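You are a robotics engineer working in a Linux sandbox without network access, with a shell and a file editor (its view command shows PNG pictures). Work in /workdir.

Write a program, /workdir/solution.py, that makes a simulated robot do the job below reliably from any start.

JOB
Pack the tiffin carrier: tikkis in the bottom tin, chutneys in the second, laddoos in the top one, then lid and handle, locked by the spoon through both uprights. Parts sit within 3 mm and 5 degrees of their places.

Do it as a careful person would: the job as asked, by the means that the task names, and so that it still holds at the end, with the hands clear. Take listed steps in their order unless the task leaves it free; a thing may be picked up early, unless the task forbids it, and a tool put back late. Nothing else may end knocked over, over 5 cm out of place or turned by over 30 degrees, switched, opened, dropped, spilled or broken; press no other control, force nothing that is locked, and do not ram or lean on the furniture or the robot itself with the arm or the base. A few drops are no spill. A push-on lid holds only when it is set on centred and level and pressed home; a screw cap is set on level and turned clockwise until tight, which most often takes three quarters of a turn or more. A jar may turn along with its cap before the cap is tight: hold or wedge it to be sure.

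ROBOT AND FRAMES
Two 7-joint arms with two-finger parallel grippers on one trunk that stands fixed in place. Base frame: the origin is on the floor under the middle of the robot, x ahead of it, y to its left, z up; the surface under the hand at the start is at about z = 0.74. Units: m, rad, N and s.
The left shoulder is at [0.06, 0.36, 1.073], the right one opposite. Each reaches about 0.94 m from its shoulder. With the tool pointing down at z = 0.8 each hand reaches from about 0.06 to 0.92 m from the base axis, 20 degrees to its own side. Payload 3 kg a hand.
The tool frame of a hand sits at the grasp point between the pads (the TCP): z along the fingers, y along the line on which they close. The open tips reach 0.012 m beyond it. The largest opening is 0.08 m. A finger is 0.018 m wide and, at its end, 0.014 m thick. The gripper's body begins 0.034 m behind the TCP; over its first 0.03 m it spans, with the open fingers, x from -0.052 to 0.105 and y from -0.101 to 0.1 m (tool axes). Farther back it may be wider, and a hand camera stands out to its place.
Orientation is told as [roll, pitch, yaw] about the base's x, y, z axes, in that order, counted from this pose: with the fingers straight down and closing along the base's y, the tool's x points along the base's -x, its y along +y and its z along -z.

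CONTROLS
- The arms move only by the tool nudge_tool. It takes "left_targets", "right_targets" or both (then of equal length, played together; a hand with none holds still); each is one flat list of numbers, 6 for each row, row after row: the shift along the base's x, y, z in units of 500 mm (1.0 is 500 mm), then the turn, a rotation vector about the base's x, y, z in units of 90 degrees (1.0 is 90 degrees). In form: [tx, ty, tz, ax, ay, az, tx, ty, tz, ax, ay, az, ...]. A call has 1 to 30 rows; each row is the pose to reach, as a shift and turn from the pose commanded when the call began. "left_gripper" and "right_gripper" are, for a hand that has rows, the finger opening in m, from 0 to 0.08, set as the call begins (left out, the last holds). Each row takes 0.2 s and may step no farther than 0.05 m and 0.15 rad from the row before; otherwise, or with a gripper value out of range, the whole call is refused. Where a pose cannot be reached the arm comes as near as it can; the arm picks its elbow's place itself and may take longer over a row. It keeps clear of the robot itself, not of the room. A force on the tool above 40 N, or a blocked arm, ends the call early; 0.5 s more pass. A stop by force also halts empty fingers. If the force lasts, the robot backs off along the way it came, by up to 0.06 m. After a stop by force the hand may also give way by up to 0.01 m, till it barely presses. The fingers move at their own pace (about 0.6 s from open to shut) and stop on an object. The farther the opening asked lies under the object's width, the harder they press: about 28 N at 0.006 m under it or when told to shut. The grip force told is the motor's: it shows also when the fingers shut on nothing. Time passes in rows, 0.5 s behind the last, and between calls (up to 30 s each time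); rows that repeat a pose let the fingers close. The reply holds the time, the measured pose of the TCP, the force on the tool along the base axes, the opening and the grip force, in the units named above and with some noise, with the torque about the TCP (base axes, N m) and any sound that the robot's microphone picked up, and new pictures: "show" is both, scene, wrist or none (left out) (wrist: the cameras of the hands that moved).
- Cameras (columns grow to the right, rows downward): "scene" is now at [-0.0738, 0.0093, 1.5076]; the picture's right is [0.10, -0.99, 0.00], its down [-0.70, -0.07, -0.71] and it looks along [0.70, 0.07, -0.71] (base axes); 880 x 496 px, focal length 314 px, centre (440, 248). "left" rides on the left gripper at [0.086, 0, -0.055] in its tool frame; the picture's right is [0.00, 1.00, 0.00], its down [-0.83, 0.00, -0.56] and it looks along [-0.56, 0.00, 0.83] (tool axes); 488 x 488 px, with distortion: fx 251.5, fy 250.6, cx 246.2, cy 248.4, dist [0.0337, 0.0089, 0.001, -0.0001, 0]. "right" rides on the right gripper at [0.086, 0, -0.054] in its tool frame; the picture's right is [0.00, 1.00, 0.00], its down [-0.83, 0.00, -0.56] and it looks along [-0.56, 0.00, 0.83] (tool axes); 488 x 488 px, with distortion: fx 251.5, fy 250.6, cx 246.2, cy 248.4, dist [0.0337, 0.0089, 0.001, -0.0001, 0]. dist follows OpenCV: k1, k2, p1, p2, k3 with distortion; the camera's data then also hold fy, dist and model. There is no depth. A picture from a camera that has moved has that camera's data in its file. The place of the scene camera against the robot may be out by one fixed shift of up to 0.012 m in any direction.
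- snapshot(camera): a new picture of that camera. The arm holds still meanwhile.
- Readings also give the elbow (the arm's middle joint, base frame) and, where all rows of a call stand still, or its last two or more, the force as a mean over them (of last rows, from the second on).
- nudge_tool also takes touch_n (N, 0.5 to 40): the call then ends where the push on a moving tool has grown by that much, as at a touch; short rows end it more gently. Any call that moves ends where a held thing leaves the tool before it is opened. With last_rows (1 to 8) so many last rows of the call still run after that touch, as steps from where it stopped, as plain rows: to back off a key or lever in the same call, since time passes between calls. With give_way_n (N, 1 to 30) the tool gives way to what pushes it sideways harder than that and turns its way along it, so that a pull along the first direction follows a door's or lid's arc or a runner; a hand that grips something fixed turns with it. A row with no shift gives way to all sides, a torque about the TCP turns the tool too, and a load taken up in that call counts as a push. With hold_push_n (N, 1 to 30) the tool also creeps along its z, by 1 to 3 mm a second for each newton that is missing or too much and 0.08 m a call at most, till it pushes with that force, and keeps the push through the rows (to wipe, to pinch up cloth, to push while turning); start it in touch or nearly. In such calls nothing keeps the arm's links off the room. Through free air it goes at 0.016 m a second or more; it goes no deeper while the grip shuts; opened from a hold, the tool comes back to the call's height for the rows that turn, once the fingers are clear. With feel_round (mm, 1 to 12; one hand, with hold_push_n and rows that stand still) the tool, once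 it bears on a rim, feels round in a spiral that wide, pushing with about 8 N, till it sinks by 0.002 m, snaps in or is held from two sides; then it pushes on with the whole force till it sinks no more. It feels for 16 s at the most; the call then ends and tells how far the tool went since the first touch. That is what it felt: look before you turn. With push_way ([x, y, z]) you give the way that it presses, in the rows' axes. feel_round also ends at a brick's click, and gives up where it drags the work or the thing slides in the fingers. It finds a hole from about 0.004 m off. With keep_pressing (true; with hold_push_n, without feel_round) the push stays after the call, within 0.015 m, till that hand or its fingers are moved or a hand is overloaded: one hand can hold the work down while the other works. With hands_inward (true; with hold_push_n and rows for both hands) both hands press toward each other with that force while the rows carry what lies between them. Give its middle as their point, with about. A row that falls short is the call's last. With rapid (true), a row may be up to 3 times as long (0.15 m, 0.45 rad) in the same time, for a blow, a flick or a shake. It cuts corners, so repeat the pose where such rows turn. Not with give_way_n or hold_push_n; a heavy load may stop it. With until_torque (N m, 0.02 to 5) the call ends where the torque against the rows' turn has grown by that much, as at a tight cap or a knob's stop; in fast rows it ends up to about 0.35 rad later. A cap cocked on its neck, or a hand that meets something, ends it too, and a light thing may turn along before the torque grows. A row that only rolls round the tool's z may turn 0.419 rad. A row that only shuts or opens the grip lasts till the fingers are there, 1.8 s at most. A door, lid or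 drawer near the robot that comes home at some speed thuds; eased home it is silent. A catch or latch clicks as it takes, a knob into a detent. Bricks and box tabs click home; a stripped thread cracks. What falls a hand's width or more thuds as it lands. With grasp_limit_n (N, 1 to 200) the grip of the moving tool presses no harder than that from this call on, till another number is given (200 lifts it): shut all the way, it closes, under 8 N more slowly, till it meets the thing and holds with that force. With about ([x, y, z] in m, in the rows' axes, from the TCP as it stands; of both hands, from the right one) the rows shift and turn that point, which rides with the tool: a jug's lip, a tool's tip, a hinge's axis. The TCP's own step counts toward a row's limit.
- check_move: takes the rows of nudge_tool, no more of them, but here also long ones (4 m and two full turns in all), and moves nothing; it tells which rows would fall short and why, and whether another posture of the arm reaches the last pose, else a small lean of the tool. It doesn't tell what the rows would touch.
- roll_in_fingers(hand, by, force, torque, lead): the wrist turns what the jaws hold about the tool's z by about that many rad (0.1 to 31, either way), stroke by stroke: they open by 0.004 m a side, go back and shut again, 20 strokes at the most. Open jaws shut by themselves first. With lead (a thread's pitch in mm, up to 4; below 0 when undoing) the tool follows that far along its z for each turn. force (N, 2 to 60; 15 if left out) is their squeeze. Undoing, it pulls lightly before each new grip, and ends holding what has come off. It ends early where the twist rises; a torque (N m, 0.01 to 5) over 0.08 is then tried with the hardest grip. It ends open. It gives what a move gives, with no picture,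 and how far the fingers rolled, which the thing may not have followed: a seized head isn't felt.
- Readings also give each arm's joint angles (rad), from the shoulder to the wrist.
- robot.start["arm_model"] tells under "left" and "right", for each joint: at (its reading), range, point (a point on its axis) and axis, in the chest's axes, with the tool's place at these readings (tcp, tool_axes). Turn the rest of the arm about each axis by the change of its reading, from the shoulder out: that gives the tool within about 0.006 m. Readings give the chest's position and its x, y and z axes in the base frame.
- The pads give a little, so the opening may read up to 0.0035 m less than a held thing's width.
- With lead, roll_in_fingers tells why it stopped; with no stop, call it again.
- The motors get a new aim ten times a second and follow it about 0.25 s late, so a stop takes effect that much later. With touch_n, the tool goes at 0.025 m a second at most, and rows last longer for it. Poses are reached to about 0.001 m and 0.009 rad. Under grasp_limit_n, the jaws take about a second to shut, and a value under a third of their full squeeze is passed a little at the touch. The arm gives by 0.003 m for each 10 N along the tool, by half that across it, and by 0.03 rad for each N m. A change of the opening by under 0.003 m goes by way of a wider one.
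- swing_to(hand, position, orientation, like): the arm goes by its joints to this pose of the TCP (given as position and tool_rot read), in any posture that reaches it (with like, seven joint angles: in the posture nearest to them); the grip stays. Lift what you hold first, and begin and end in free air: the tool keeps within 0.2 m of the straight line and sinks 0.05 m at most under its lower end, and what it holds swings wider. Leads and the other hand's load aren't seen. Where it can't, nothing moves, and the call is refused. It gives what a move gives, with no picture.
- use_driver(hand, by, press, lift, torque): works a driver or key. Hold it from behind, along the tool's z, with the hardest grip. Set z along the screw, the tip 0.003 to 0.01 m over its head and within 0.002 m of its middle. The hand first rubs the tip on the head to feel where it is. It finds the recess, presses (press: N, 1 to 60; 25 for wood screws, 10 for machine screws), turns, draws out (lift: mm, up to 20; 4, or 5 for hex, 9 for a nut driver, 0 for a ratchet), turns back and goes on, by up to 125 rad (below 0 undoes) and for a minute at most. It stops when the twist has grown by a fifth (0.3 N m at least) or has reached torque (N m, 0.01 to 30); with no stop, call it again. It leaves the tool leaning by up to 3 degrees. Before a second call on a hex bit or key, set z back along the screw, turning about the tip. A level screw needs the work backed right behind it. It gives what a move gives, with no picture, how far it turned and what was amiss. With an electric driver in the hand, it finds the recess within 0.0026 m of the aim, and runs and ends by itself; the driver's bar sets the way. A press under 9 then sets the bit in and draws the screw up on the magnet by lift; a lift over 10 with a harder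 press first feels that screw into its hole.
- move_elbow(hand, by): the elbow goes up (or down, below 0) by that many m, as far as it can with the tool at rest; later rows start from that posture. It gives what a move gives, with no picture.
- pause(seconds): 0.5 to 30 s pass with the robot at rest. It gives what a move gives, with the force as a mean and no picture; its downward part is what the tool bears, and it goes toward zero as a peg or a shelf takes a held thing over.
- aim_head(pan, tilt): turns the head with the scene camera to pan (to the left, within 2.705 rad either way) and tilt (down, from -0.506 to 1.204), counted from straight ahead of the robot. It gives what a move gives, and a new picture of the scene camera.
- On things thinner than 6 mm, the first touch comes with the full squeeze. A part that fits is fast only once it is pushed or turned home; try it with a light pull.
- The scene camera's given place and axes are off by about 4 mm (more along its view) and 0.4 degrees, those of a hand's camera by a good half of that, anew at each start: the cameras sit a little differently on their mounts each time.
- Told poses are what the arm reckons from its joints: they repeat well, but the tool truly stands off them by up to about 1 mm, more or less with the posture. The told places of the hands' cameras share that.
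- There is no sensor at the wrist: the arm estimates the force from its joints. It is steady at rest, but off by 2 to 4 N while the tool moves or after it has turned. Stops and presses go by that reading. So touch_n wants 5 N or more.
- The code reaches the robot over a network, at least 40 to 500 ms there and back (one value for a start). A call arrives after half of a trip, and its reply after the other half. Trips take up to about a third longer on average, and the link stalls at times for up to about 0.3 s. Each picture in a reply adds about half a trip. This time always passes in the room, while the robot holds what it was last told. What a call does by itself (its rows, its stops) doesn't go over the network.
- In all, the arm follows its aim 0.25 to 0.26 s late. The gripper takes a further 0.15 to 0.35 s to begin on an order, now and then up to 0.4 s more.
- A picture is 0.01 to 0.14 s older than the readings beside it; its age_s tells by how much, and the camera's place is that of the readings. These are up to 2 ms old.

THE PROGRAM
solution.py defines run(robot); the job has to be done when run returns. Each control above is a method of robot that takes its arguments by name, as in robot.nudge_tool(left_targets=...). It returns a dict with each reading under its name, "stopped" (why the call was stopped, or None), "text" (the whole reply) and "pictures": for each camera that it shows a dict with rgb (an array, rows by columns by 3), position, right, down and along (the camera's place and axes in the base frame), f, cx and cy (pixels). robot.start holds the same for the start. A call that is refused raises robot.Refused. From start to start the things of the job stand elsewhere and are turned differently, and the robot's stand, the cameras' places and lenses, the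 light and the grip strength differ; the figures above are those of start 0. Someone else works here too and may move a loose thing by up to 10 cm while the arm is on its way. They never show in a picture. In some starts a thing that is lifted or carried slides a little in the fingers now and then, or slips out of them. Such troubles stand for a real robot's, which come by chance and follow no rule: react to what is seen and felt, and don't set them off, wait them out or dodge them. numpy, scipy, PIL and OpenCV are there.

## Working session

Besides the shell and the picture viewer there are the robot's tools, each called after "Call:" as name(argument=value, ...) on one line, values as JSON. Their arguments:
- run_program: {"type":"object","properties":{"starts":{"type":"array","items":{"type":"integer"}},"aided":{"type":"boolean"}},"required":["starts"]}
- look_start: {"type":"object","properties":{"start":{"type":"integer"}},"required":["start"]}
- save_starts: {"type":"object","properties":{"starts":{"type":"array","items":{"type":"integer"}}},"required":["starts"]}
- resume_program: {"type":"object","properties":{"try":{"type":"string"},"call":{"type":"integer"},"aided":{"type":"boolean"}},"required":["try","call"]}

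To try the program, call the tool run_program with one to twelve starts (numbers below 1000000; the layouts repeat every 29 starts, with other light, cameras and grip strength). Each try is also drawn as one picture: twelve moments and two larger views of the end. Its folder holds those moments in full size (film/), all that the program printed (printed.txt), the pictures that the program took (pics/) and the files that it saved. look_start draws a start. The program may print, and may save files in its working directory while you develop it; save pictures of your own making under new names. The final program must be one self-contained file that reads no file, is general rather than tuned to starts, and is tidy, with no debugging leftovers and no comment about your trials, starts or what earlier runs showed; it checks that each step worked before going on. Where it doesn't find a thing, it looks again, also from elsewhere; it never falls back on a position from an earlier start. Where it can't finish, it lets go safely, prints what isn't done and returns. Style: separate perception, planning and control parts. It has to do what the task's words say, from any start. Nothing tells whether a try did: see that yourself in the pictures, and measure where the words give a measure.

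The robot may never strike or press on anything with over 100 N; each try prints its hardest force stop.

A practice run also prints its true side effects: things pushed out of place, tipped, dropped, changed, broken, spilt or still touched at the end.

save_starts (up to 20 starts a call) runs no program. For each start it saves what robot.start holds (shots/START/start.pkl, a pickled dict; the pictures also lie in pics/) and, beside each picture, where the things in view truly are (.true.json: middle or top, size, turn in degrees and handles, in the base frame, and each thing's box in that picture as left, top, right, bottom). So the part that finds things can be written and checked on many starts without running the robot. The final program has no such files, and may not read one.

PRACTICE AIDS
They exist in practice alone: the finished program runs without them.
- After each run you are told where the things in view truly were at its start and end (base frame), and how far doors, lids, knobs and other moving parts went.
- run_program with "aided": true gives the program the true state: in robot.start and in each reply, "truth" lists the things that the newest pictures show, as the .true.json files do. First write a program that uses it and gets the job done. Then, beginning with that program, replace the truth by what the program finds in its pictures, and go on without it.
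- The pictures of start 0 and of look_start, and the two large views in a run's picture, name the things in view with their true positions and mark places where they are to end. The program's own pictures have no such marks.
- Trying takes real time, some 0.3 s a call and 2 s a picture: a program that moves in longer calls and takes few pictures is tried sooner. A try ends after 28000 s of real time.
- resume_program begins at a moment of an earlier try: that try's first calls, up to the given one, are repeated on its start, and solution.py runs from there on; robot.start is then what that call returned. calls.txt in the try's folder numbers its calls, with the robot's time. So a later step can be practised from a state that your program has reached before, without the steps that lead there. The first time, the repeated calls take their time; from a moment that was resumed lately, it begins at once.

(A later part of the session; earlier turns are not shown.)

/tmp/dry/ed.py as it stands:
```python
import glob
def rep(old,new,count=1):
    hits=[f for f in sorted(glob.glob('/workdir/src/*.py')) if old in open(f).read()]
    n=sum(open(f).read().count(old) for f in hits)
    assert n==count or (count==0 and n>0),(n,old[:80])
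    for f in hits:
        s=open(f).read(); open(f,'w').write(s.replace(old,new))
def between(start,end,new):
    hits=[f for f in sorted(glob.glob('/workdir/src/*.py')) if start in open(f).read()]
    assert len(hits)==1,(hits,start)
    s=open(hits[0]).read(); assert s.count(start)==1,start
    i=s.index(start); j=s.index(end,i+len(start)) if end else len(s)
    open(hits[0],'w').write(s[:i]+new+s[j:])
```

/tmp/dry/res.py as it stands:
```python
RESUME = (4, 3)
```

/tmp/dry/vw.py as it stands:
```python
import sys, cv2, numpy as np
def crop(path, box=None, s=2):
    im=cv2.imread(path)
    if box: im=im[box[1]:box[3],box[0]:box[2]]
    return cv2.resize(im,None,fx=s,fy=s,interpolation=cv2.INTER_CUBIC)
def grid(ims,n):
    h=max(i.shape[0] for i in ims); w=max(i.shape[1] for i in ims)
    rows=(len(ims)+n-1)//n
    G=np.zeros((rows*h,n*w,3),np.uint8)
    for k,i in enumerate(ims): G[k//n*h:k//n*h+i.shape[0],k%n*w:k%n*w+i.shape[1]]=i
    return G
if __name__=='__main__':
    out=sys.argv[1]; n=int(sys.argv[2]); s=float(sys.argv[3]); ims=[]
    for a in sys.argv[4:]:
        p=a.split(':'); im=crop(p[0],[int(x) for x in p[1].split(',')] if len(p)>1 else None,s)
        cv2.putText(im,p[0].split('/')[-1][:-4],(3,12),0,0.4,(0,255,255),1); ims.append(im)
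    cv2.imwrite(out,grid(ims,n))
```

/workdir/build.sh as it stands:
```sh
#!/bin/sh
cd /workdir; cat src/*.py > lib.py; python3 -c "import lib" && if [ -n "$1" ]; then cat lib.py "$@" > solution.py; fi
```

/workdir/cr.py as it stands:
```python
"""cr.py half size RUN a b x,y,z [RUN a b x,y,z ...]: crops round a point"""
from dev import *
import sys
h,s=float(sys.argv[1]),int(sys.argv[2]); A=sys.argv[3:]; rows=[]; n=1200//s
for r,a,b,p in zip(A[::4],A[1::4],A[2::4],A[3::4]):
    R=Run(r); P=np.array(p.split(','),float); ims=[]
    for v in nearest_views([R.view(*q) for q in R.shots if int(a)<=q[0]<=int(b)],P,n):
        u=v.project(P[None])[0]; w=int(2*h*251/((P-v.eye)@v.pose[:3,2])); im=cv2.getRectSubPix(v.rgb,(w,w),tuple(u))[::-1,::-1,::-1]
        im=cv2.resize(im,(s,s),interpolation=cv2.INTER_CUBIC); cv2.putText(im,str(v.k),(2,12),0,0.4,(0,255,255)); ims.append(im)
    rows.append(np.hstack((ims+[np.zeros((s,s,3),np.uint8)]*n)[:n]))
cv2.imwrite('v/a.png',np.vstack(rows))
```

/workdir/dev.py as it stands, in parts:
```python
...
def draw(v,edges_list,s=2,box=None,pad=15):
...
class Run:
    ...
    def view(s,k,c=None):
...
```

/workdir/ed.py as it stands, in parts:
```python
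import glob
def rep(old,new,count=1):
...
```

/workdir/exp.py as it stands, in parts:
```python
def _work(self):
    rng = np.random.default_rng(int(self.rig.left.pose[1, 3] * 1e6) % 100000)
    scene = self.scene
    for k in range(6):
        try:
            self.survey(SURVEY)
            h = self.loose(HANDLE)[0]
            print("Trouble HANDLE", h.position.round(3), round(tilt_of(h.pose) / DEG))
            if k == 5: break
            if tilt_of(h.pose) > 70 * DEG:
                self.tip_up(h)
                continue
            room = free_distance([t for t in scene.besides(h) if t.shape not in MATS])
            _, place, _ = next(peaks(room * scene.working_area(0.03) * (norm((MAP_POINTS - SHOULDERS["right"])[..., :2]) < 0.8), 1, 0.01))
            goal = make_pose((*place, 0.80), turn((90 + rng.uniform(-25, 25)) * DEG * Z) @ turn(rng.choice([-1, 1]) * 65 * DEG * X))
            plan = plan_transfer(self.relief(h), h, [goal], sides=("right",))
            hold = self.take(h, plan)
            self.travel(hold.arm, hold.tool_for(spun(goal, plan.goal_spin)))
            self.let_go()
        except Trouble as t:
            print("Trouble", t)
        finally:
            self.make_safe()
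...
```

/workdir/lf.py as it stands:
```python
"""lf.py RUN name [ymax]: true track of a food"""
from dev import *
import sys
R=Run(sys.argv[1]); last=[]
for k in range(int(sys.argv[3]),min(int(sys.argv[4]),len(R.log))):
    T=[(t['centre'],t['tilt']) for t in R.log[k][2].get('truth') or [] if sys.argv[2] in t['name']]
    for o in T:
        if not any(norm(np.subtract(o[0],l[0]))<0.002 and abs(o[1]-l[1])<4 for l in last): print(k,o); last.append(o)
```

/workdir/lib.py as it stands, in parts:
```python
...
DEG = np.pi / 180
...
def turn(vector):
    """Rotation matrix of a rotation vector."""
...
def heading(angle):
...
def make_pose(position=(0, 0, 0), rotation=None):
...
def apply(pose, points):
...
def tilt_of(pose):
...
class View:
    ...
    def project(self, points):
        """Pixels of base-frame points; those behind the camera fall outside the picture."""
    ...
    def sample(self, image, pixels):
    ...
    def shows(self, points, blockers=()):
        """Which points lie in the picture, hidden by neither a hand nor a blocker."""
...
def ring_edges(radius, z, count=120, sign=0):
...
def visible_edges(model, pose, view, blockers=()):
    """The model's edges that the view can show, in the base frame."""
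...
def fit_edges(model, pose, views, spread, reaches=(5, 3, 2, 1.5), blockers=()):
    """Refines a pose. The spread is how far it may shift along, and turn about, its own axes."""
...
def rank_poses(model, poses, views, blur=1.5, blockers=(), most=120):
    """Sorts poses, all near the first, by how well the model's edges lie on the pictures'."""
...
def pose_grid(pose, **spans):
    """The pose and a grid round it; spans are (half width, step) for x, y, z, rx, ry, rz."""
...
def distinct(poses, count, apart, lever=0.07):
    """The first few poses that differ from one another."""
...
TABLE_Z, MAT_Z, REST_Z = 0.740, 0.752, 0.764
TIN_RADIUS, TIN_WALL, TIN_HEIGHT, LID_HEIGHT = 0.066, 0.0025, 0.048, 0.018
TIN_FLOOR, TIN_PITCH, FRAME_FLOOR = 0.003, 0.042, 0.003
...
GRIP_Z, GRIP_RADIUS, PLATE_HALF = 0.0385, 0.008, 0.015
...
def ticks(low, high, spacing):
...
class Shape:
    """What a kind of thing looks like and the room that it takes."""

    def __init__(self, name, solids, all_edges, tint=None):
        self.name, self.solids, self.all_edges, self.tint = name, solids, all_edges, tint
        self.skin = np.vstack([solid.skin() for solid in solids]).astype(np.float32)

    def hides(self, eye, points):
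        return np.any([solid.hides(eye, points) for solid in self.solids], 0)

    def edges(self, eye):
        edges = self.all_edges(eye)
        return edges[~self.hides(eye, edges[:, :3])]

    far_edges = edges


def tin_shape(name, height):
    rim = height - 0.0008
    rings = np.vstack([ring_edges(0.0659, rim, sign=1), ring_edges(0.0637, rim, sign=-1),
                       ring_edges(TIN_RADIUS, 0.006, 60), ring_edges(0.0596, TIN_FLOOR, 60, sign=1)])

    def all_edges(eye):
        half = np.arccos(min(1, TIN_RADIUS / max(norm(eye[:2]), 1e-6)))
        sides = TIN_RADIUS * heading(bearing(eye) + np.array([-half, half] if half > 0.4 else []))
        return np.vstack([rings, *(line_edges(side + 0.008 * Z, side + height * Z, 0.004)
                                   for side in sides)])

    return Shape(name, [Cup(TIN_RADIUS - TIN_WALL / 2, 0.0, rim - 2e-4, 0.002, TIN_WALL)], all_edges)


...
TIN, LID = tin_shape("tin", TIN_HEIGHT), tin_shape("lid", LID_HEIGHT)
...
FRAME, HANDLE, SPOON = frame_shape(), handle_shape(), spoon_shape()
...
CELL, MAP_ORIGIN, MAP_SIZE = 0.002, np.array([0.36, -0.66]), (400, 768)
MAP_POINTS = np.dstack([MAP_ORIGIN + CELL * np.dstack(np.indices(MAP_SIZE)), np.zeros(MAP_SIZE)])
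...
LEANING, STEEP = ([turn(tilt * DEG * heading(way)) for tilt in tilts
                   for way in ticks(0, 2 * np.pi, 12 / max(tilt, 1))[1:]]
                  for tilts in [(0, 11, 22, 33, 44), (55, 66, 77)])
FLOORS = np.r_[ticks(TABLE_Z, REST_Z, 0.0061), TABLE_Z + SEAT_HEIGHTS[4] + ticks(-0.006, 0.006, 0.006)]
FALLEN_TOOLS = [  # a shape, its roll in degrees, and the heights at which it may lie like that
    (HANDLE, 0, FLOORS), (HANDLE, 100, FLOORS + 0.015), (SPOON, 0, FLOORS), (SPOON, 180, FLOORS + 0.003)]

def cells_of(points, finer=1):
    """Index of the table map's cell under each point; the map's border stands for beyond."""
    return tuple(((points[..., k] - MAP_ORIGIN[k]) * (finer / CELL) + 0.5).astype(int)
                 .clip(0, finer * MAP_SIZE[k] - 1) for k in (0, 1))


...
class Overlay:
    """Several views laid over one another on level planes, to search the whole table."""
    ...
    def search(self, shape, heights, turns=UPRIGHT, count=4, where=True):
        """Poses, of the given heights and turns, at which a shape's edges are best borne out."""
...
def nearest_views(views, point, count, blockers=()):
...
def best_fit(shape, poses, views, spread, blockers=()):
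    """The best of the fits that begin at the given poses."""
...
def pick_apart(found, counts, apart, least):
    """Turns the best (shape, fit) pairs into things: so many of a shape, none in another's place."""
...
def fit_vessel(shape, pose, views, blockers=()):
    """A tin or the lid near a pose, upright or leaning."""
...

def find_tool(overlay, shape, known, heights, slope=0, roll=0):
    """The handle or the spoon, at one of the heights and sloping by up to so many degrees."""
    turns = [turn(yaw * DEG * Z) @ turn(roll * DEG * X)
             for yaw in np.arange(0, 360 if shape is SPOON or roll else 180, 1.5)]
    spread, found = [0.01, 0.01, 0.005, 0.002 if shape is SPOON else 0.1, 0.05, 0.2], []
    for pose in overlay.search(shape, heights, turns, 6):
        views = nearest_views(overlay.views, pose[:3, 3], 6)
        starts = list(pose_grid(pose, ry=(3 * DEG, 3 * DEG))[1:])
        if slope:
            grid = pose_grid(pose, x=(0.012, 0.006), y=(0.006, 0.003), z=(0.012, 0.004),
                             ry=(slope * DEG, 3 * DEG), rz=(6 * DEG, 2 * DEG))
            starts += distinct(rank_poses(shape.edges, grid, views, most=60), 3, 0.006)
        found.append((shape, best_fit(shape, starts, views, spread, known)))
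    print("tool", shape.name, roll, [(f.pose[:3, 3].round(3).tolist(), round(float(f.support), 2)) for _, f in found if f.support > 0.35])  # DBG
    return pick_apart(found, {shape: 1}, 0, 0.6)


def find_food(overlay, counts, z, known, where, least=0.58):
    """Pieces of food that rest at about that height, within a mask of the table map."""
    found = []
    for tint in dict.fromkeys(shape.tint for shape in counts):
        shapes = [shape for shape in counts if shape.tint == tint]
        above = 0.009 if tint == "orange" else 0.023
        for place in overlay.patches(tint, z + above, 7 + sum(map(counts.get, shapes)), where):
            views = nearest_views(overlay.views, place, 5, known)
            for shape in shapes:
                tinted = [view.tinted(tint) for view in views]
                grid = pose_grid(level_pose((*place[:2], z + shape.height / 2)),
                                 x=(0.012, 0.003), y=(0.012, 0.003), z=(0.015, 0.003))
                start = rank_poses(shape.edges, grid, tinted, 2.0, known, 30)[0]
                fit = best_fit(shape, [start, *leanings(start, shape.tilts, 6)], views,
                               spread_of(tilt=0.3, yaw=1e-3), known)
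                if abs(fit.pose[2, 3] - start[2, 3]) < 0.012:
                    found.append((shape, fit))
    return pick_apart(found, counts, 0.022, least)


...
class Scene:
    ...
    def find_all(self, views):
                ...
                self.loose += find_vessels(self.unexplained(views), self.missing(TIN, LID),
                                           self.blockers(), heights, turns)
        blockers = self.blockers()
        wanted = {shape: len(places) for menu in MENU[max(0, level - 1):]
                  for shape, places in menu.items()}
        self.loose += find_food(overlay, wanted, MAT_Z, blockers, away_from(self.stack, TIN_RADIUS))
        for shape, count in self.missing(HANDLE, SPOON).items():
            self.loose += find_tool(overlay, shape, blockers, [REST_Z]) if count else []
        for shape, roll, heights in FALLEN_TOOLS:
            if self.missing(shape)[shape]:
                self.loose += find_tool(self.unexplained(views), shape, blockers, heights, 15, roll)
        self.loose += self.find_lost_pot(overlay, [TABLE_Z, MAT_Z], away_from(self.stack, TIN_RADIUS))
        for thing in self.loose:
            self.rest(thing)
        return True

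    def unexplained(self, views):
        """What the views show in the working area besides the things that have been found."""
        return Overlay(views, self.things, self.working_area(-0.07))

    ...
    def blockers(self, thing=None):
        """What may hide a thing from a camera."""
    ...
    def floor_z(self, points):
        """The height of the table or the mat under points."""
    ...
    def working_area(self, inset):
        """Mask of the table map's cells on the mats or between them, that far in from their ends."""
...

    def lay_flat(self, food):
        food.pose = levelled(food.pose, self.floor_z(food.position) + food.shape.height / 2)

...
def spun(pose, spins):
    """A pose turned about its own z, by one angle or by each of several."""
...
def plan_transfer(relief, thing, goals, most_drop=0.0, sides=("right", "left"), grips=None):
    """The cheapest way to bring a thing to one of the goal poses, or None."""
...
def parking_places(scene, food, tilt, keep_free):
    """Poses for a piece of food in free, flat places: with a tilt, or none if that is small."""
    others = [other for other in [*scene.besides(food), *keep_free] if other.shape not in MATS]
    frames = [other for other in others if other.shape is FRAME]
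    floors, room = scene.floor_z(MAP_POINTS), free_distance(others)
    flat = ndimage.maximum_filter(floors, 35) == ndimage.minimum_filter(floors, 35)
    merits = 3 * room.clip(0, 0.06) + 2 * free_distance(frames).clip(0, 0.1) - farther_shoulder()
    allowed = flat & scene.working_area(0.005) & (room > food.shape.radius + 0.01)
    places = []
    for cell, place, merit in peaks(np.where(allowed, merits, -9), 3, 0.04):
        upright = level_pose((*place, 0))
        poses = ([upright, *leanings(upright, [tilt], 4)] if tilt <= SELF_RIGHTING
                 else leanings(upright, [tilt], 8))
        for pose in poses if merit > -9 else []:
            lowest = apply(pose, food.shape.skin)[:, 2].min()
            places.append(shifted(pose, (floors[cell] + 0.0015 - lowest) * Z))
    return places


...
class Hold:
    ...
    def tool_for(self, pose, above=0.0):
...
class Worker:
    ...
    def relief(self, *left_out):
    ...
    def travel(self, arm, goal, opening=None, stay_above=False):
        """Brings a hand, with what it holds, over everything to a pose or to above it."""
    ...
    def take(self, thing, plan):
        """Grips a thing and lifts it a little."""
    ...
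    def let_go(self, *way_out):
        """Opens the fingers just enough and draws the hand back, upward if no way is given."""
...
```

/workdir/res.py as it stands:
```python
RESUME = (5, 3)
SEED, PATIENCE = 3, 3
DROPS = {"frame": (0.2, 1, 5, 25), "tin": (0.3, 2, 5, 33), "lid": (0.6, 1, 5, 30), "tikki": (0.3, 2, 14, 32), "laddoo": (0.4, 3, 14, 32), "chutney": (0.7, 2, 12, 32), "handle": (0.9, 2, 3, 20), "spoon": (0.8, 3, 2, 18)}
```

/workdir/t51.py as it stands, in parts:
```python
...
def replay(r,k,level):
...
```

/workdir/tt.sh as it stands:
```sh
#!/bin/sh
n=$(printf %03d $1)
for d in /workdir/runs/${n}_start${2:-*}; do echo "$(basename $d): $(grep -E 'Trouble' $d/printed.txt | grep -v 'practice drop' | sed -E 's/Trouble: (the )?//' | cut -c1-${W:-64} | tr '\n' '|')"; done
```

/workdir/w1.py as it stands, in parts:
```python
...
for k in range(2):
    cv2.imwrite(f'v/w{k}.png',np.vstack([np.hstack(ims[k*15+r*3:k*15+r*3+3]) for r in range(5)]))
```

Call:
run_program(starts=[3,4], aided=true)

```text
start 3: the program ran to its end; ended at 356 s after 129 calls; force stops 0; side effects: none; picture: runs/034_start3/film.png
truly, at the start (base frame, m): tiffin frame middle [0.716, 0.119, 0.824], turned -74.0 degrees; tiffin tin middle [0.64, 0.307, 0.776], turned -85.0 degrees; tiffin tin middle [0.6, 0.506, 0.776], turned -42.0 degrees; tiffin tin middle [0.804, 0.321, 0.776], turned -85.0 degrees; shallow tiffin lid middle [0.843, 0.524, 0.761], turned -124.0 degrees; fried tikki middle [0.592, -0.016, 0.76], turned -42.0 degrees; laddoo middle [0.668, -0.046, 0.768], turned -90.0 degrees; fried tikki middle [0.535, -0.105, 0.748], turned -146.0 degrees; laddoo middle [0.668, -0.122, 0.768], turned -90.0 degrees; fried tikki middle [0.606, -0.162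, 0.76], turned 16.0 degrees; laddoo middle [0.668, -0.198, 0.768], turned -90.0 degrees; fried tikki middle [0.548, -0.268, 0.756], turned -28.0 degrees; laddoo middle [0.673, -0.255, 0.768], turned -104.0 degrees; mint chutney middle [0.762, -0.058, 0.768], turned 178.0 degrees; tamarind chutney middle [0.86, -0.001, 0.768], turned 137.0 degrees; carrying handle middle [0.75, -0.205, 0.787], turned -90.0 degrees
truly, at the end (base frame, m): tiffin frame middle [0.717, 0.122, 0.824], turned -77.0 degrees; tiffin tin middle [0.64, 0.308, 0.776], turned -85.0 degrees; tiffin tin middle [0.6, 0.506, 0.776], turned -42.0 degrees; tiffin tin middle [0.804, 0.321, 0.776], turned -85.0 degrees; shallow tiffin lid middle [0.843, 0.524, 0.761], turned -124.0 degrees; fried tikki middle [0.592, -0.016, 0.76], turned -42.0 degrees; laddoo middle [0.668, -0.046, 0.768], turned -90.0 degrees; fried tikki middle [0.535, -0.105, 0.748], turned -146.0 degrees; laddoo middle [0.668, -0.122, 0.768], turned -90.0 degrees; fried tikki middle [0.606, -0.162, 0.76], turned 16.0 degrees; laddoo middle [0.668, -0.198, 0.768], turned -90.0 degrees; fried tikki middle [0.548, -0.268, 0.756], turned -28.0 degrees; laddoo middle [0.673, -0.255, 0.768], turned -104.0 degrees; mint chutney middle [0.762, -0.058, 0.768], turned 177.0 degrees; tamarind chutney middle [0.86, -0.001, 0.768], turned 137.0 degrees; carrying handle middle [0.618, 0.161, 0.756], turned -96.0 degrees
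mat', [0.713, 0.394, 0.74], 0), ('mat', [0.713, -0.161, 0.74], 0), ('card', [1.042, 0.154, 0.74], 0)]
[127] Trouble a handle is not to be seen
[129] Not done; not in place: tikki, tikki, tikki, tikki, mint chutney, tamarind chutney, laddoo, laddoo, laddoo, laddoo, tin, tin, tin, lid, handle, spoon

start 4: the program ran to its end; ended at 341 s after 128 calls; force stops 0; side effects: none; picture: runs/034_start4/film.png
truly, at the start (base frame, m): tiffin frame middle [0.637, 0.139, 0.824], turned 12.0 degrees; tiffin tin middle [0.633, 0.316, 0.776], turned -90.0 degrees; tiffin tin middle [0.6, 0.561, 0.776], turned 16.0 degrees; tiffin tin middle [0.798, 0.316, 0.776], turned -90.0 degrees; shallow tiffin lid middle [0.796, 0.525, 0.761], turned 154.0 degrees; fried tikki middle [0.595, -0.038, 0.76], turned 20.0 degrees; laddoo middle [0.662, -0.051, 0.768], turned 139.0 degrees; fried tikki middle [0.581, -0.139, 0.76], turned -39.0 degrees; laddoo middle [0.654, -0.138, 0.768], turned -89.0 degrees; fried tikki middle [0.582, -0.215, 0.76], turned 11.0 degrees; laddoo middle [0.639, -0.223, 0.768], turned -91.0 degrees; fried tikki middle [0.522, -0.317, 0.748], turned -2.0 degrees; laddoo middle [0.656, -0.29, 0.768], turned -89.0 degrees; mint chutney middle [0.741, -0.023, 0.768], turned 69.0 degrees; tamarind chutney middle [0.853, -0.042, 0.768], turned 96.0 degrees; carrying handle middle [0.737, -0.22, 0.787], turned -89.0 degrees
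truly, at the end (base frame, m): tiffin frame middle [0.637, 0.139, 0.824], turned 12.0 degrees; tiffin tin middle [0.633, 0.316, 0.776], turned -90.0 degrees; tiffin tin middle [0.6, 0.561, 0.776], turned 16.0 degrees; tiffin tin middle [0.798, 0.316, 0.776], turned -90.0 degrees; shallow tiffin lid middle [0.796, 0.525, 0.761], turned 154.0 degrees; fried tikki middle [0.595, -0.038, 0.76], turned 20.0 degrees; laddoo middle [0.662, -0.051, 0.768], turned 139.0 degrees; fried tikki middle [0.581, -0.139, 0.76], turned -39.0 degrees; laddoo middle [0.654, -0.138, 0.768], turned -89.0 degrees; fried tikki middle [0.582, -0.215, 0.76], turned 11.0 degrees; laddoo middle [0.639, -0.223, 0.768], turned -91.0 degrees; fried tikki middle [0.522, -0.317, 0.748], turned -2.0 degrees; laddoo middle [0.656, -0.29, 0.768], turned -89.0 degrees; mint chutney middle [0.741, -0.023, 0.768], turned 69.0 degrees; tamarind chutney middle [0.853, -0.042, 0.768], turned 96.0 degrees; carrying handle middle [0.705, -0.207, 0.764], turned -66.0 degrees
mat', [0.714, 0.396, 0.74], 0), ('mat', [0.7, -0.177, 0.74], 0), ('card', [1.025, 0.099, 0.74], 0)]
[124] Trouble HANDLE [0.52  0.397 0.859] 0
[128] Not done; not in place: tikki, tikki, tikki, tikki, mint chutney, tamarind chutney, laddoo, laddoo, laddoo, laddoo, tin, tin, tin, lid, handle, spoon
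```

```bash
cd /workdir; ./tt.sh 34; grep -h "tool handle" runs/034_start*/printed.txt | cut -c1-200 | sed 's/0\././g' | awk 'NR<8 || (NR>17 && NR<23)'; python3 cr.py 0.1 200 34/3 25 48 0.618,0.161,0.756 34/4 25 48 0.705,-0.207,0.764 33/34 610 631 0.676,-0.235,0.764
```

```text
034_start3: [15] Trouble HANDLE [ 0.75  -0.206  0.764] 0|[43] Trouble HANDLE [0.561 0.169 0.74 ] 0|[43] Trouble no hand can bring the handle to its place|[61] Trouble HANDLE [0.561 0.169 0.74 ] 0|[61] Trouble no hand can bring the handle to its place|[79] Trouble HANDLE [0.561 0.169 0.74 ] 0|[79] Trouble no hand can bring the handle to its place|[97] Trouble HANDLE [0.561 0.169 0.74 ] 0|[109] Trouble the right arm fell 0.015 m short|[127] Trouble a handle is not to be seen|
034_start4: [15] Trouble HANDLE [ 0.738 -0.22   0.764] 0|[15] Trouble no hand can bring the handle to its place|[33] Trouble HANDLE [ 0.738 -0.22   0.764] 0|[61] Trouble HANDLE [ 0.734 -0.198  0.761] 7|[61] Trouble no hand can bring the handle to its place|[78] Trouble HANDLE [ 0.734 -0.198  0.761] 6|[106] Trouble HANDLE [ 0.533 -0.19   0.722] 7|[106] Trouble no hand can bring the handle to its place|[124] Trouble HANDLE [0.52  0.397 0.859] 0|
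[15] tool handle 0 [([.75, -.206, .764], .87), ([.443, .003, .769], .36), ([.443, .326, .763], .37), ([.442, -.15, .763], .4), ([.442, .184, .763], .38)]
[43] tool handle 0 [([.557, .163, .757], .4), ([.442, .324, .763], .37), ([.442, -.005, .764], .37), ([.442, .184, .763], .39), ([.441, -.149, .759], .38), ([.442, .611, .762], 
[43] tool handle 0 [([.561, .169, .74], .81), ([.517, .285, .882], .45), ([.515, .222, .897], .44), ([.517, .14, .878], .36), ([.528, .386, .759], .36), ([.528, .435, .762], .4
[61] tool handle 0 [([.557, .164, .759], .42), ([.442, .334, .759], .36), ([.442, -.148, .764], .4)]
[61] tool handle 0 [([.561, .169, .74], .84), ([.517, .285, .879], .45), ([.515, .233, .897], .43), ([.529, .381, .759], .37), ([.516, .139, .891], .37), ([.529, .442, .758], .
[79] tool handle 0 [([.556, .164, .759], .42), ([.442, -.156, .769], .41)]
[79] tool handle 0 [([.561, .169, .74], .83), ([.517, .286, .879], .42), ([.516, .231, .892], .41), ([.528, .385, .763], .4), ([.528, .436, .762], .42), ([.516, .138, .891], .3
[124] tool handle 0 [([.532, -.21, .732], .59), ([.533, -.15, .717], .59), ([.53, -.08, .748], .51), ([.53, -.266, .742], .53), ([.444, .326, .763], .37), ([.444, .001, .77], .
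[124] tool handle 0 [([.723, -.229, .755], .38), ([.502, -.143, .733], .4), ([.52, .397, .859], .61), ([.52, .325, .858], .54), ([.488, -.012, .876], .39)]
```

View /workdir/v/a.png

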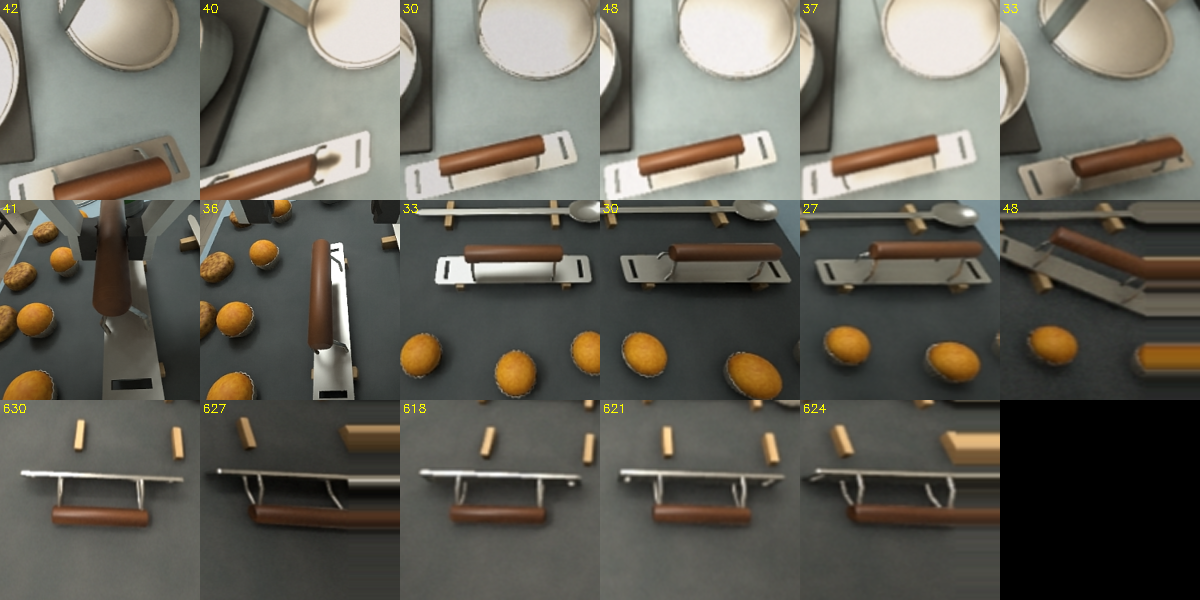

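```bash
cd /workdir && cat > e.py <<'E'
from ed import *
rep('''        found.append((shape, best_fit(shape, starts, views, spread, known)))
''','''        fit = best_fit(shape, starts, views, spread, known)
        ends = fit_edges(shape.cross_edges, fit.pose, views, np.full(6, 1e-5), (2,), known)
        fit.support = np.sqrt(fit.support * ends.support)  # any long edge bears out the sides
        found.append((shape, fit))
''')
rep('''    far_edges = edges
''','''    far_edges = edges

    def cross_edges(self, eye):
        edges = self.edges(eye)
        return edges[np.abs(edges[:, 3]) < 0.8]
''')
rep('if f.support > 0.35])  # DBG','if f.support > 0.2])  # DBG')
rep('return pick_apart(found, {shape: 1}, 0, 0.6)','return pick_apart(found, {shape: 1}, 0, 0.5)')
E
python3 e.py; ./build.sh;  (python3 t51.py 34/4 61 0 34/4 106 0 34/4 124 0 34/3 127 0 31 539 5 31 502 5 > o1.txt &  python3 t51.py 33/34 630 4 33/34 667 4 33/56 484 3 29/28 666 4 > o2.txt; wait); cat o1.txt o2.txt | grep "^tool\|views\|^..'lid" | sed 's/0\././g' | cut -c1-170; python3 lf.py 34/4 handle 0 128;  python3 lf.py 34/3 handle 100 128
```

```text
tool handle 0 [([.734, -.198, .761], .8), ([.532, -.216, .728], .22), ([.531, -.269, .738], .26), ([.444, .326, .763], .29)]
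tool spoon 0 [([.812, -.195, .764], .79), ([.558, .374, .757], .33), ([.537, -.142, .755], .25), ([.552, .435, .749], .22)]
34/4 61 10 views 34 s
tool handle 0 [([.531, -.261, .74], .26), ([.444, .337, .761], .29), ([.444, .002, .769], .28)]
tool spoon 0 [([.812, -.195, .764], .79), ([.701, -.246, .759], .48), ([.558, .374, .756], .33), ([.71, -.16, .765], .43)]
tool handle 0 [([.715, -.209, .749], .27), ([.502, -.143, .733], .3), ([.533, -.218, .725], .25), ([.5, .148, .75], .28)]
tool handle 100 [([.726, -.197, .769], .56), ([.51, -.104, .763], .26), ([.671, -.191, .779], .24), ([.545, -.233, .762], .63), ([.509, .382, .763], .24)]
34/4 106 10 views 94 s
tool handle 0 [([.532, -.21, .732], .21), ([.53, -.266, .742], .28), ([.444, .326, .763], .32), ([.444, .001, .77], .29)]
tool spoon 0 [([.812, -.195, .764], .79), ([.702, -.246, .759], .49), ([.539, -.144, .755], .21), ([.558, .374, .757], .34)]
tool handle 0 [([.695, -.172, .775], .27), ([.723, -.229, .755], .34), ([.502, -.143, .733], .29), ([.503, .308, .724], .23), ([.488, -.012, .876], .22)]
tool handle 100 [([.726, -.198, .769], .57), ([.517, -.174, .746], .21), ([.671, -.19, .779], .25), ([.506, .341, .78], .24), ([.557, .395, .766], .5)]
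34/4 124 10 views 105 s
tool handle 0 [([.442, -.002, .761], .24), ([.442, -.15, .763], .35), ([.442, .334, .758], .31), ([.442, .172, .762], .25)]
tool spoon 0 [([.827, -.182, .761], .78), ([.56, .36, .756], .35), ([.554, -.153, .754], .47), ([.547, .432, .755], .28), ([.563, .303, .757], .28), ([.426, .272, .762], 
tool handle 0 [([.6, .163, .751], .23), ([.502, .167, .726], .29), ([.501, .487, .728], .21)]
tool handle 100 [([.613, .159, .763], .37), ([.546, .194, .897], .36), ([.499, .309, .91], .54), ([.51, .4, .75], .26), ([.512, .455, .771], .57), ([.505, .361, .789], .2
34/3 127 10 views 95 s
tool spoon 0 [([.557, .304, .756], .22), ([.622, -.148, .751], .63)]
31 539 10 views 18 s
tool spoon 0 [([.77, -.272, .756], .83), ([.553, -.278, .759], .21)]
31 502 10 views 17 s
tool handle 0 [([.446, .318, .764], .29), ([.445, -.015, .764], .26), ([.445, .166, .762], .21), ([.446, .459, .769], .34)]
tool spoon 0 [([.822, -.25, .764], .83)]
tool handle 0 [([.682, -.207, .757], .25), ([.503, -.159, .73], .27), ([.501, .161, .748], .23)]
tool handle 100 [([.696, -.235, .781], .53), ([.556, .382, .74], .65), ([.515, -.101, .762], .43), ([.508, .34, .763], .22), ([.514, .435, .768], .54), ([.542, -.251, .79
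33/34 630 10 views 74 s
tool handle 0 [([.445, .461, .758], .26), ([.445, .594, .763], .28), ([.445, .318, .765], .25)]
tool spoon 0 [([.821, -.251, .764], .81)]
tool handle 0 [([.487, -.025, .886], .2), ([.687, -.269, .764], .24), ([.688, -.2, .752], .23)]
tool handle 100 [([.699, -.236, .771], .58), ([.548, .402, .759], .36), ([.503, .006, .889], .38), ([.546, -.269, .763], .32), ([.499, -.075, .924], .41)]
33/34 667 18 views 95 s
tool handle 0 [([.746, -.267, .763], .82), ([.443, -.016, .768], .28), ([.443, .317, .764], .3), ([.444, .443, .764], .29)]
tool spoon 0 [([.822, -.245, .762], .83), ([.554, .335, .758], .33)]
33/56 484 10 views 119 s
tool handle 0 [([.442, -.146, .768], .34), ([.442, .004, .768], .27), ([.444, .334, .763], .27), ([.444, .152, .764], .25), ([.445, .61, .77], .31)]
tool spoon 0 [([.843, -.181, .761], .77), ([.564, .377, .76], .26), ([.561, .007, .76], .36)]
tool handle 0 [([.576, .135, .888], .78), ([.514, -.079, .903], .2)]
29/28 666 10 views 38 s
0 ([0.737, -0.22, 0.787], 0)
40 ([0.737, -0.22, 0.818], 0)
42 ([0.71, -0.189, 0.809], 65)
43 ([0.733, -0.2, 0.784], 7)
85 ([0.733, -0.201, 0.814], 6)
87 ([0.709, -0.202, 0.811], 66)
88 ([0.705, -0.207, 0.764], 104)
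100 ([0.561, 0.169, 0.763], 0)
104 ([0.561, 0.169, 0.793], 1)
106 ([0.6, 0.169, 0.81], 66)
107 ([0.618, 0.161, 0.756], 119)
```

```bash
cd /workdir && cat > e.py <<'E'
from ed import *
between('def find_tool(','def find_food(','''def likeness(shape, pose, views, known):
    """How well the views bear out what tells a tool from any long edge: its wood, or its bowl."""
    if shape is SPOON:
        ends = fit_edges(shape.cross_edges, pose, views, np.full(6, 1e-5), (2,), known)
        return min(1, 2 * ends.support)
    grip = apply(pose, GRIP_Z * Z + np.outer(ticks(-0.04, 0.04, 0.005), X))
    colours = [view.sample(view.rgb, view.project(grip))[view.shows(grip, known)] for view in views]
    return np.mean([red > 1.25 * green for part in colours for red, green, _ in part] or 0)


def find_tool(overlay, shape, known, heights, rolls=()):
    """The handle or the spoon: level, or else sloping and rolled by about one of the angles."""
    turns = [turn(yaw * DEG * Z) @ turn(np.mean(rolls or 0) * DEG * X)
             for yaw in np.arange(0, 360 if shape is SPOON or rolls else 180, 1.5)]
    spread, found = [0.01, 0.01, 0.005, 0.002 if shape is SPOON else 0.1, 0.05, 0.2], []
    for pose in overlay.search(shape, heights, turns, 6):
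        views = nearest_views(overlay.views, pose[:3, 3], 6)
        starts = list(pose_grid(pose, ry=(3 * DEG, 3 * DEG))[1:])
        for roll in rolls:
            grid = pose_grid(pose @ make_pose(rotation=turn((roll - np.mean(rolls)) * DEG * X)),
                             x=(0.012, 0.006), y=(0.012, 0.004), z=(0.012, 0.004),
                             ry=(12 * DEG, 3 * DEG), rz=(6 * DEG, 3 * DEG))
            starts += distinct(rank_poses(shape.edges, grid, views, most=60), 3, 0.006)
        fit = best_fit(shape, starts, views, spread, known)
        fit.support *= likeness(shape, fit.pose, views, known)
        found.append((shape, fit))
    print("tool", shape.name, rolls, [(f.pose[:3, 3].round(3).tolist(), round(tilt_of(f.pose) / DEG), round(float(f.support), 2)) for _, f in found if f.support > 0.25])  # DBG
    return pick_apart(found, {shape: 1}, 0, 0.55)


''')
between('FALLEN_TOOLS = [','def cells_of','''FALLEN_TOOLS = [  # a shape, the heights at which it may lie, and its rolls there in degrees
    (HANDLE, FLOORS, (-18, 0, 18)), (HANDLE, FLOORS + PLATE_HALF, (88, 104, 120)),
    (SPOON, FLOORS, (0,))]


''')
rep('for shape, roll, heights in FALLEN_TOOLS','for shape, heights, rolls in FALLEN_TOOLS')
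rep('blockers, heights, 15, roll)','blockers, heights, rolls)')
E
python3 e.py; ./build.sh;  (python3 t51.py 34/4 106 0 34/4 124 0 34/3 127 0 31 539 5 > o1.txt &  python3 t51.py 33/34 630 4 33/34 667 4 33/56 484 3 33/56 520 3 > o2.txt; wait); cat o1.txt o2.txt | grep "^tool\|views\|'lid" | grep -v "\[\]$" | sed 's/0\././g' | cut -c1-150
```

```text
tool spoon () [([.812, -.195, .764], 1, .81), ([.701, -.246, .759], 1, .46), ([.71, -.16, .765], 1, .37)]
tool handle (88, 104, 120) [([.726, -.197, .77], 105, .65)]
34/4 106 10 views 121 s
[('tin', [.634, .315, .752], 0), ('tin', [.602, .555, .751], 11), ('tin', [.799, .315, .752], 0), ('lid', [.797, .524, .752], 0), ('ladd', [.657, -.29
tool spoon () [([.812, -.195, .764], 1, .81), ([.702, -.246, .759], 2, .45)]
tool handle (88, 104, 120) [([.726, -.197, .77], 105, .65), ([.703, -.15, .772], 103, .32)]
34/4 124 10 views 125 s
[('tin', [.634, .315, .752], 0), ('tin', [.602, .555, .751], 11), ('tin', [.799, .315, .752], 0), ('lid', [.797, .524, .752], 0), ('ladd', [.657, -.29
tool spoon () [([.827, -.182, .761], 0, .83), ([.554, -.153, .754], 1, .44)]
34/3 127 10 views 121 s
[('tin', [.6, .506, .752], 0), ('tin', [.64, .308, .752], 0), ('tin', [.804, .321, .752], 0), ('lid', [.843, .524, .752], 0), ('ladd', [.668, -.198, .
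tool spoon () [([.622, -.148, .751], 1, .7)]
31 539 10 views 13 s
tool spoon () [([.822, -.25, .764], 0, .84)]
tool handle (88, 104, 120) [([.696, -.235, .781], 114, .62)]
33/34 630 10 views 109 s
tool spoon () [([.821, -.251, .764], 1, .82)]
tool handle (88, 104, 120) [([.699, -.236, .771], 106, .68)]
33/34 667 18 views 129 s
tool handle () [([.746, -.267, .763], 2, .86)]
tool spoon () [([.822, -.245, .762], 0, .83)]
33/56 484 10 views 113 s
tool handle () [([.745, -.266, .764], 1, .8)]
tool spoon () [([.821, -.245, .763], 0, .83)]
33/56 520 18 views 134 s
```

```bash
cd /workdir && cat > t53.py <<'E'
from t51 import *
lib.LEANING=lib.STEEP=[np.eye(3)]
R,V,S=replay('33/56',520,3)
O=S.unexplained(V)
P=make_pose((0,0,0),turn(74*DEG*heading(np.pi/2+0.2))); P[:3,3]=np.array([0.692,0.115,0.804])-0.009*P[:3,2]; print(P[:3,3])
nv=nearest_views(V,P[:3,3],6); f=fit_vessel(LID,P,nv,S.blockers()); print(f.support,f.count,f.pose[:3,3],tilt_of(f.pose)/DEG)
for p in O.search(LID,TABLE_Z+np.arange(0.042,0.07,0.009),STEEP,5):
    g=fit_vessel(LID,p,nearest_views(V,p[:3,3],6),S.blockers()); print(p[:3,3],p[:3,2],g.support,g.pose[:3,3])
cv2.imwrite('v/a.png',np.hstack([cv2.resize(draw(v,[visible_edges(LID.edges,f.pose,v,S.blockers())[::3]],2,'auto',30),(200,200)) for v in nv]))
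E
python3 t53.py | tail -7 | cut -c1-200
```

```text
[0.6835 0.1133 0.8015]
0.32281203084716475 712 [0.6778 0.1143 0.8021] 78.97870774772693
[0.5   0.054 0.8  ] [ 0.9737 -0.0373  0.225 ] 0.31389159829162394 [0.4926 0.0565 0.7989]
[ 0.512 -0.11   0.8  ] [0.9126 0.041  0.4067] 0.25654700705573863 [ 0.5286 -0.1215  0.8042]
[0.546 0.48  0.791] [-0.9737 -0.0373  0.225 ] 0.11296604726084819 [0.5475 0.4716 0.7798]
[0.514 0.38  0.791] [0.9126 0.041  0.4067] 0.28605414228673903 [0.534  0.3726 0.7852]
[ 0.5   -0.024  0.8  ] [ 0.9737 -0.0373  0.225 ] 0.3389295831242759 [ 0.4939 -0.0121  0.7852]
```

View /workdir/v/a.png

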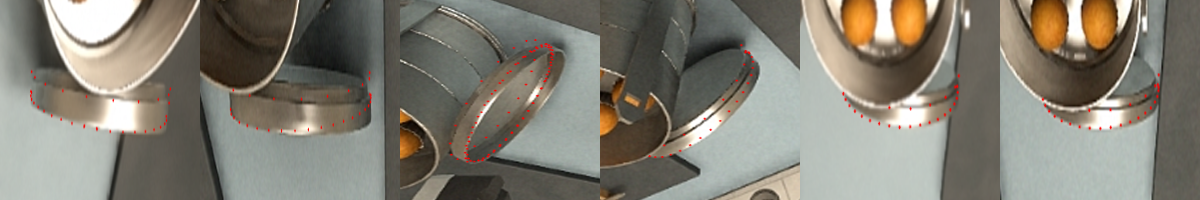

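```bash
cd /workdir && cat > e.py <<'E'
from ed import *
rep('''ring_edges(TIN_RADIUS, 0.006, 60), ring_edges(0.0596, TIN_FLOOR, 60, sign=1)])''','''ring_edges(TIN_RADIUS, 0.006, 60), ring_edges(0.062, -0.0002, 60),
                       ring_edges(0.0596, TIN_FLOOR, 60, sign=1)])''')
rep('''        return Overlay(views, self.things, self.working_area(-0.07))''','''        return Overlay(views, self.things, self.working_area(-0.06) & self.level_ground(0.012))''')
rep('''    def lay_flat(self, food):''','''    def level_ground(self, radius):
        """Mask of the table map's cells that lie so far from the edges of the mats."""
        floors, size = self.floor_z(MAP_POINTS), 2 * round(radius / CELL) + 1
        return ndimage.maximum_filter(floors, size) == ndimage.minimum_filter(floors, size)

    def lay_flat(self, food):''')
rep('''    flat = ndimage.maximum_filter(floors, 35) == ndimage.minimum_filter(floors, 35)
''','')
rep('allowed = flat & scene','allowed = scene.level_ground(0.034) & scene')
E
python3 e.py; ./build.sh; python3 - <<'E'
from dev import *
for d in (80,60,45,30,10,-10): print(d,(np.abs(LID.edges(0.3*np.array([np.cos(d*DEG),0,np.sin(d*DEG)]))[:,2]+0.0002)<1e-6).sum(),end='; ')
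E
python3 t53.py | tail -7 | cut -c1-200
```

```text
80 0; 60 0; 45 0; 30 0; 10 0; -10 60; [0.6835 0.1133 0.8015]
0.5441023576935995 927 [0.6842 0.1145 0.8019] 73.6581151666394
[0.5   0.054 0.8  ] [ 0.9737 -0.0373  0.225 ] 0.3033281538851368 [0.4926 0.0564 0.7989]
[ 0.498 -0.078  0.809] [ 0.9737 -0.0373  0.225 ] 0.3475244021112215 [ 0.4926 -0.0723  0.7976]
[ 0.5   -0.014  0.8  ] [ 0.9737 -0.0373  0.225 ] 0.32430681284307245 [0.4941 0.0039 0.7829]
[0.502 0.114 0.782] [ 0.9737 -0.0373  0.225 ] 0.3216561307216345 [0.4952 0.1144 0.7725]
[0.5   0.238 0.809] [ 0.9737 -0.0373  0.225 ] 0.19711789502674135 [0.5149 0.2363 0.8068]
```

```bash
cd /workdir && cat >> t53.py <<'E'
ims=[]
for v,(s,r) in list(zip(O.views,O.edges))[1::5]:
    im=v.rgb[...,::-1].copy(); u=np.rint(v.project(v.eye+r[0][s>0.2])).astype(int).clip(0,487); im[u[:,1],u[:,0]]=(0,0,255); ims.append(cv2.resize(im,(300,300),interpolation=cv2.INTER_AREA))
cv2.imwrite('v/a.png',np.hstack(ims))
E
python3 t53.py | tail -1
```

```text
[0.5   0.238 0.809] [ 0.9737 -0.0373  0.225 ] 0.19711789502674135 [0.5149 0.2363 0.8068]
```

View /workdir/v/a.png

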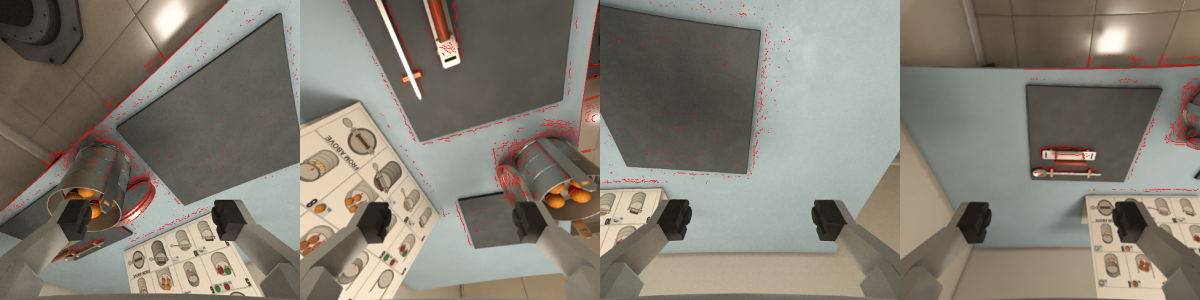

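```bash
cd /workdir && python3 -c "
from ed import *
rep('self.working_area(-0.06) &','self.working_area(-0.025) &')"; ./build.sh; (python3 t51.py 29/28 387 2 34/3 127 0 > o1.txt &  python3 t51.py 33/56 484 3 33/56 520 3 > o2.txt; wait); cat o1.txt o2.txt | grep "^tool handle (88\|views\|'lid" | sed 's/0\././g' | cut -c1-150
```

```text
29/28 387 10 views 134 s
[('lid', [.85, .485, .752], 0), ('tin', [.699, .134, .79], 55), ('ladd', [.685, -.201, .768], 0), ('ladd', [.686, -.277, .768], 0), ('ladd', [.683, -.
tool handle (88, 104, 120) [([.669, .156, .75], 95, .31)]
34/3 127 10 views 126 s
[('tin', [.6, .506, .752], 0), ('tin', [.64, .308, .752], 0), ('tin', [.804, .321, .752], 0), ('lid', [.843, .524, .752], 0), ('ladd', [.668, -.198, .
33/56 484 10 views 120 s
33/56 520 18 views 152 s
[('lid', [.684, .115, .802], 74), ('hand', [.745, -.266, .764], 0), ('spoo', [.821, -.245, .763], 0)]
```

```bash
cd /workdir && python3 - <<'E'
s=open('exp.py').read()
a=s.index('            goal = make_pose'); b=s.index('            self.let_go()')
s=s[:a]+'''            goals = [make_pose((*place, 0.805), turn((90 + rng.uniform(-30, 30)) * DEG * Z) @ turn(w * 72 * DEG * X)) for w in (-1, 1, -1, 1)]
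            plan = plan_transfer(self.relief(h), h, goals, most_drop=0.02)
            hold = self.take(h, plan)
            self.travel(hold.arm, hold.tool_for(spun(goals[plan.goal], plan.goal_spin), plan.drop))
'''+s[b:]
s=s.replace('working_area(0.03)','working_area(0.09)').replace('range(6)','range(5)').replace('k == 5','k == 4')
open('exp.py','w').write(s)
E
./build.sh rec.py res.py exp.py
```

```text
(no output)
```

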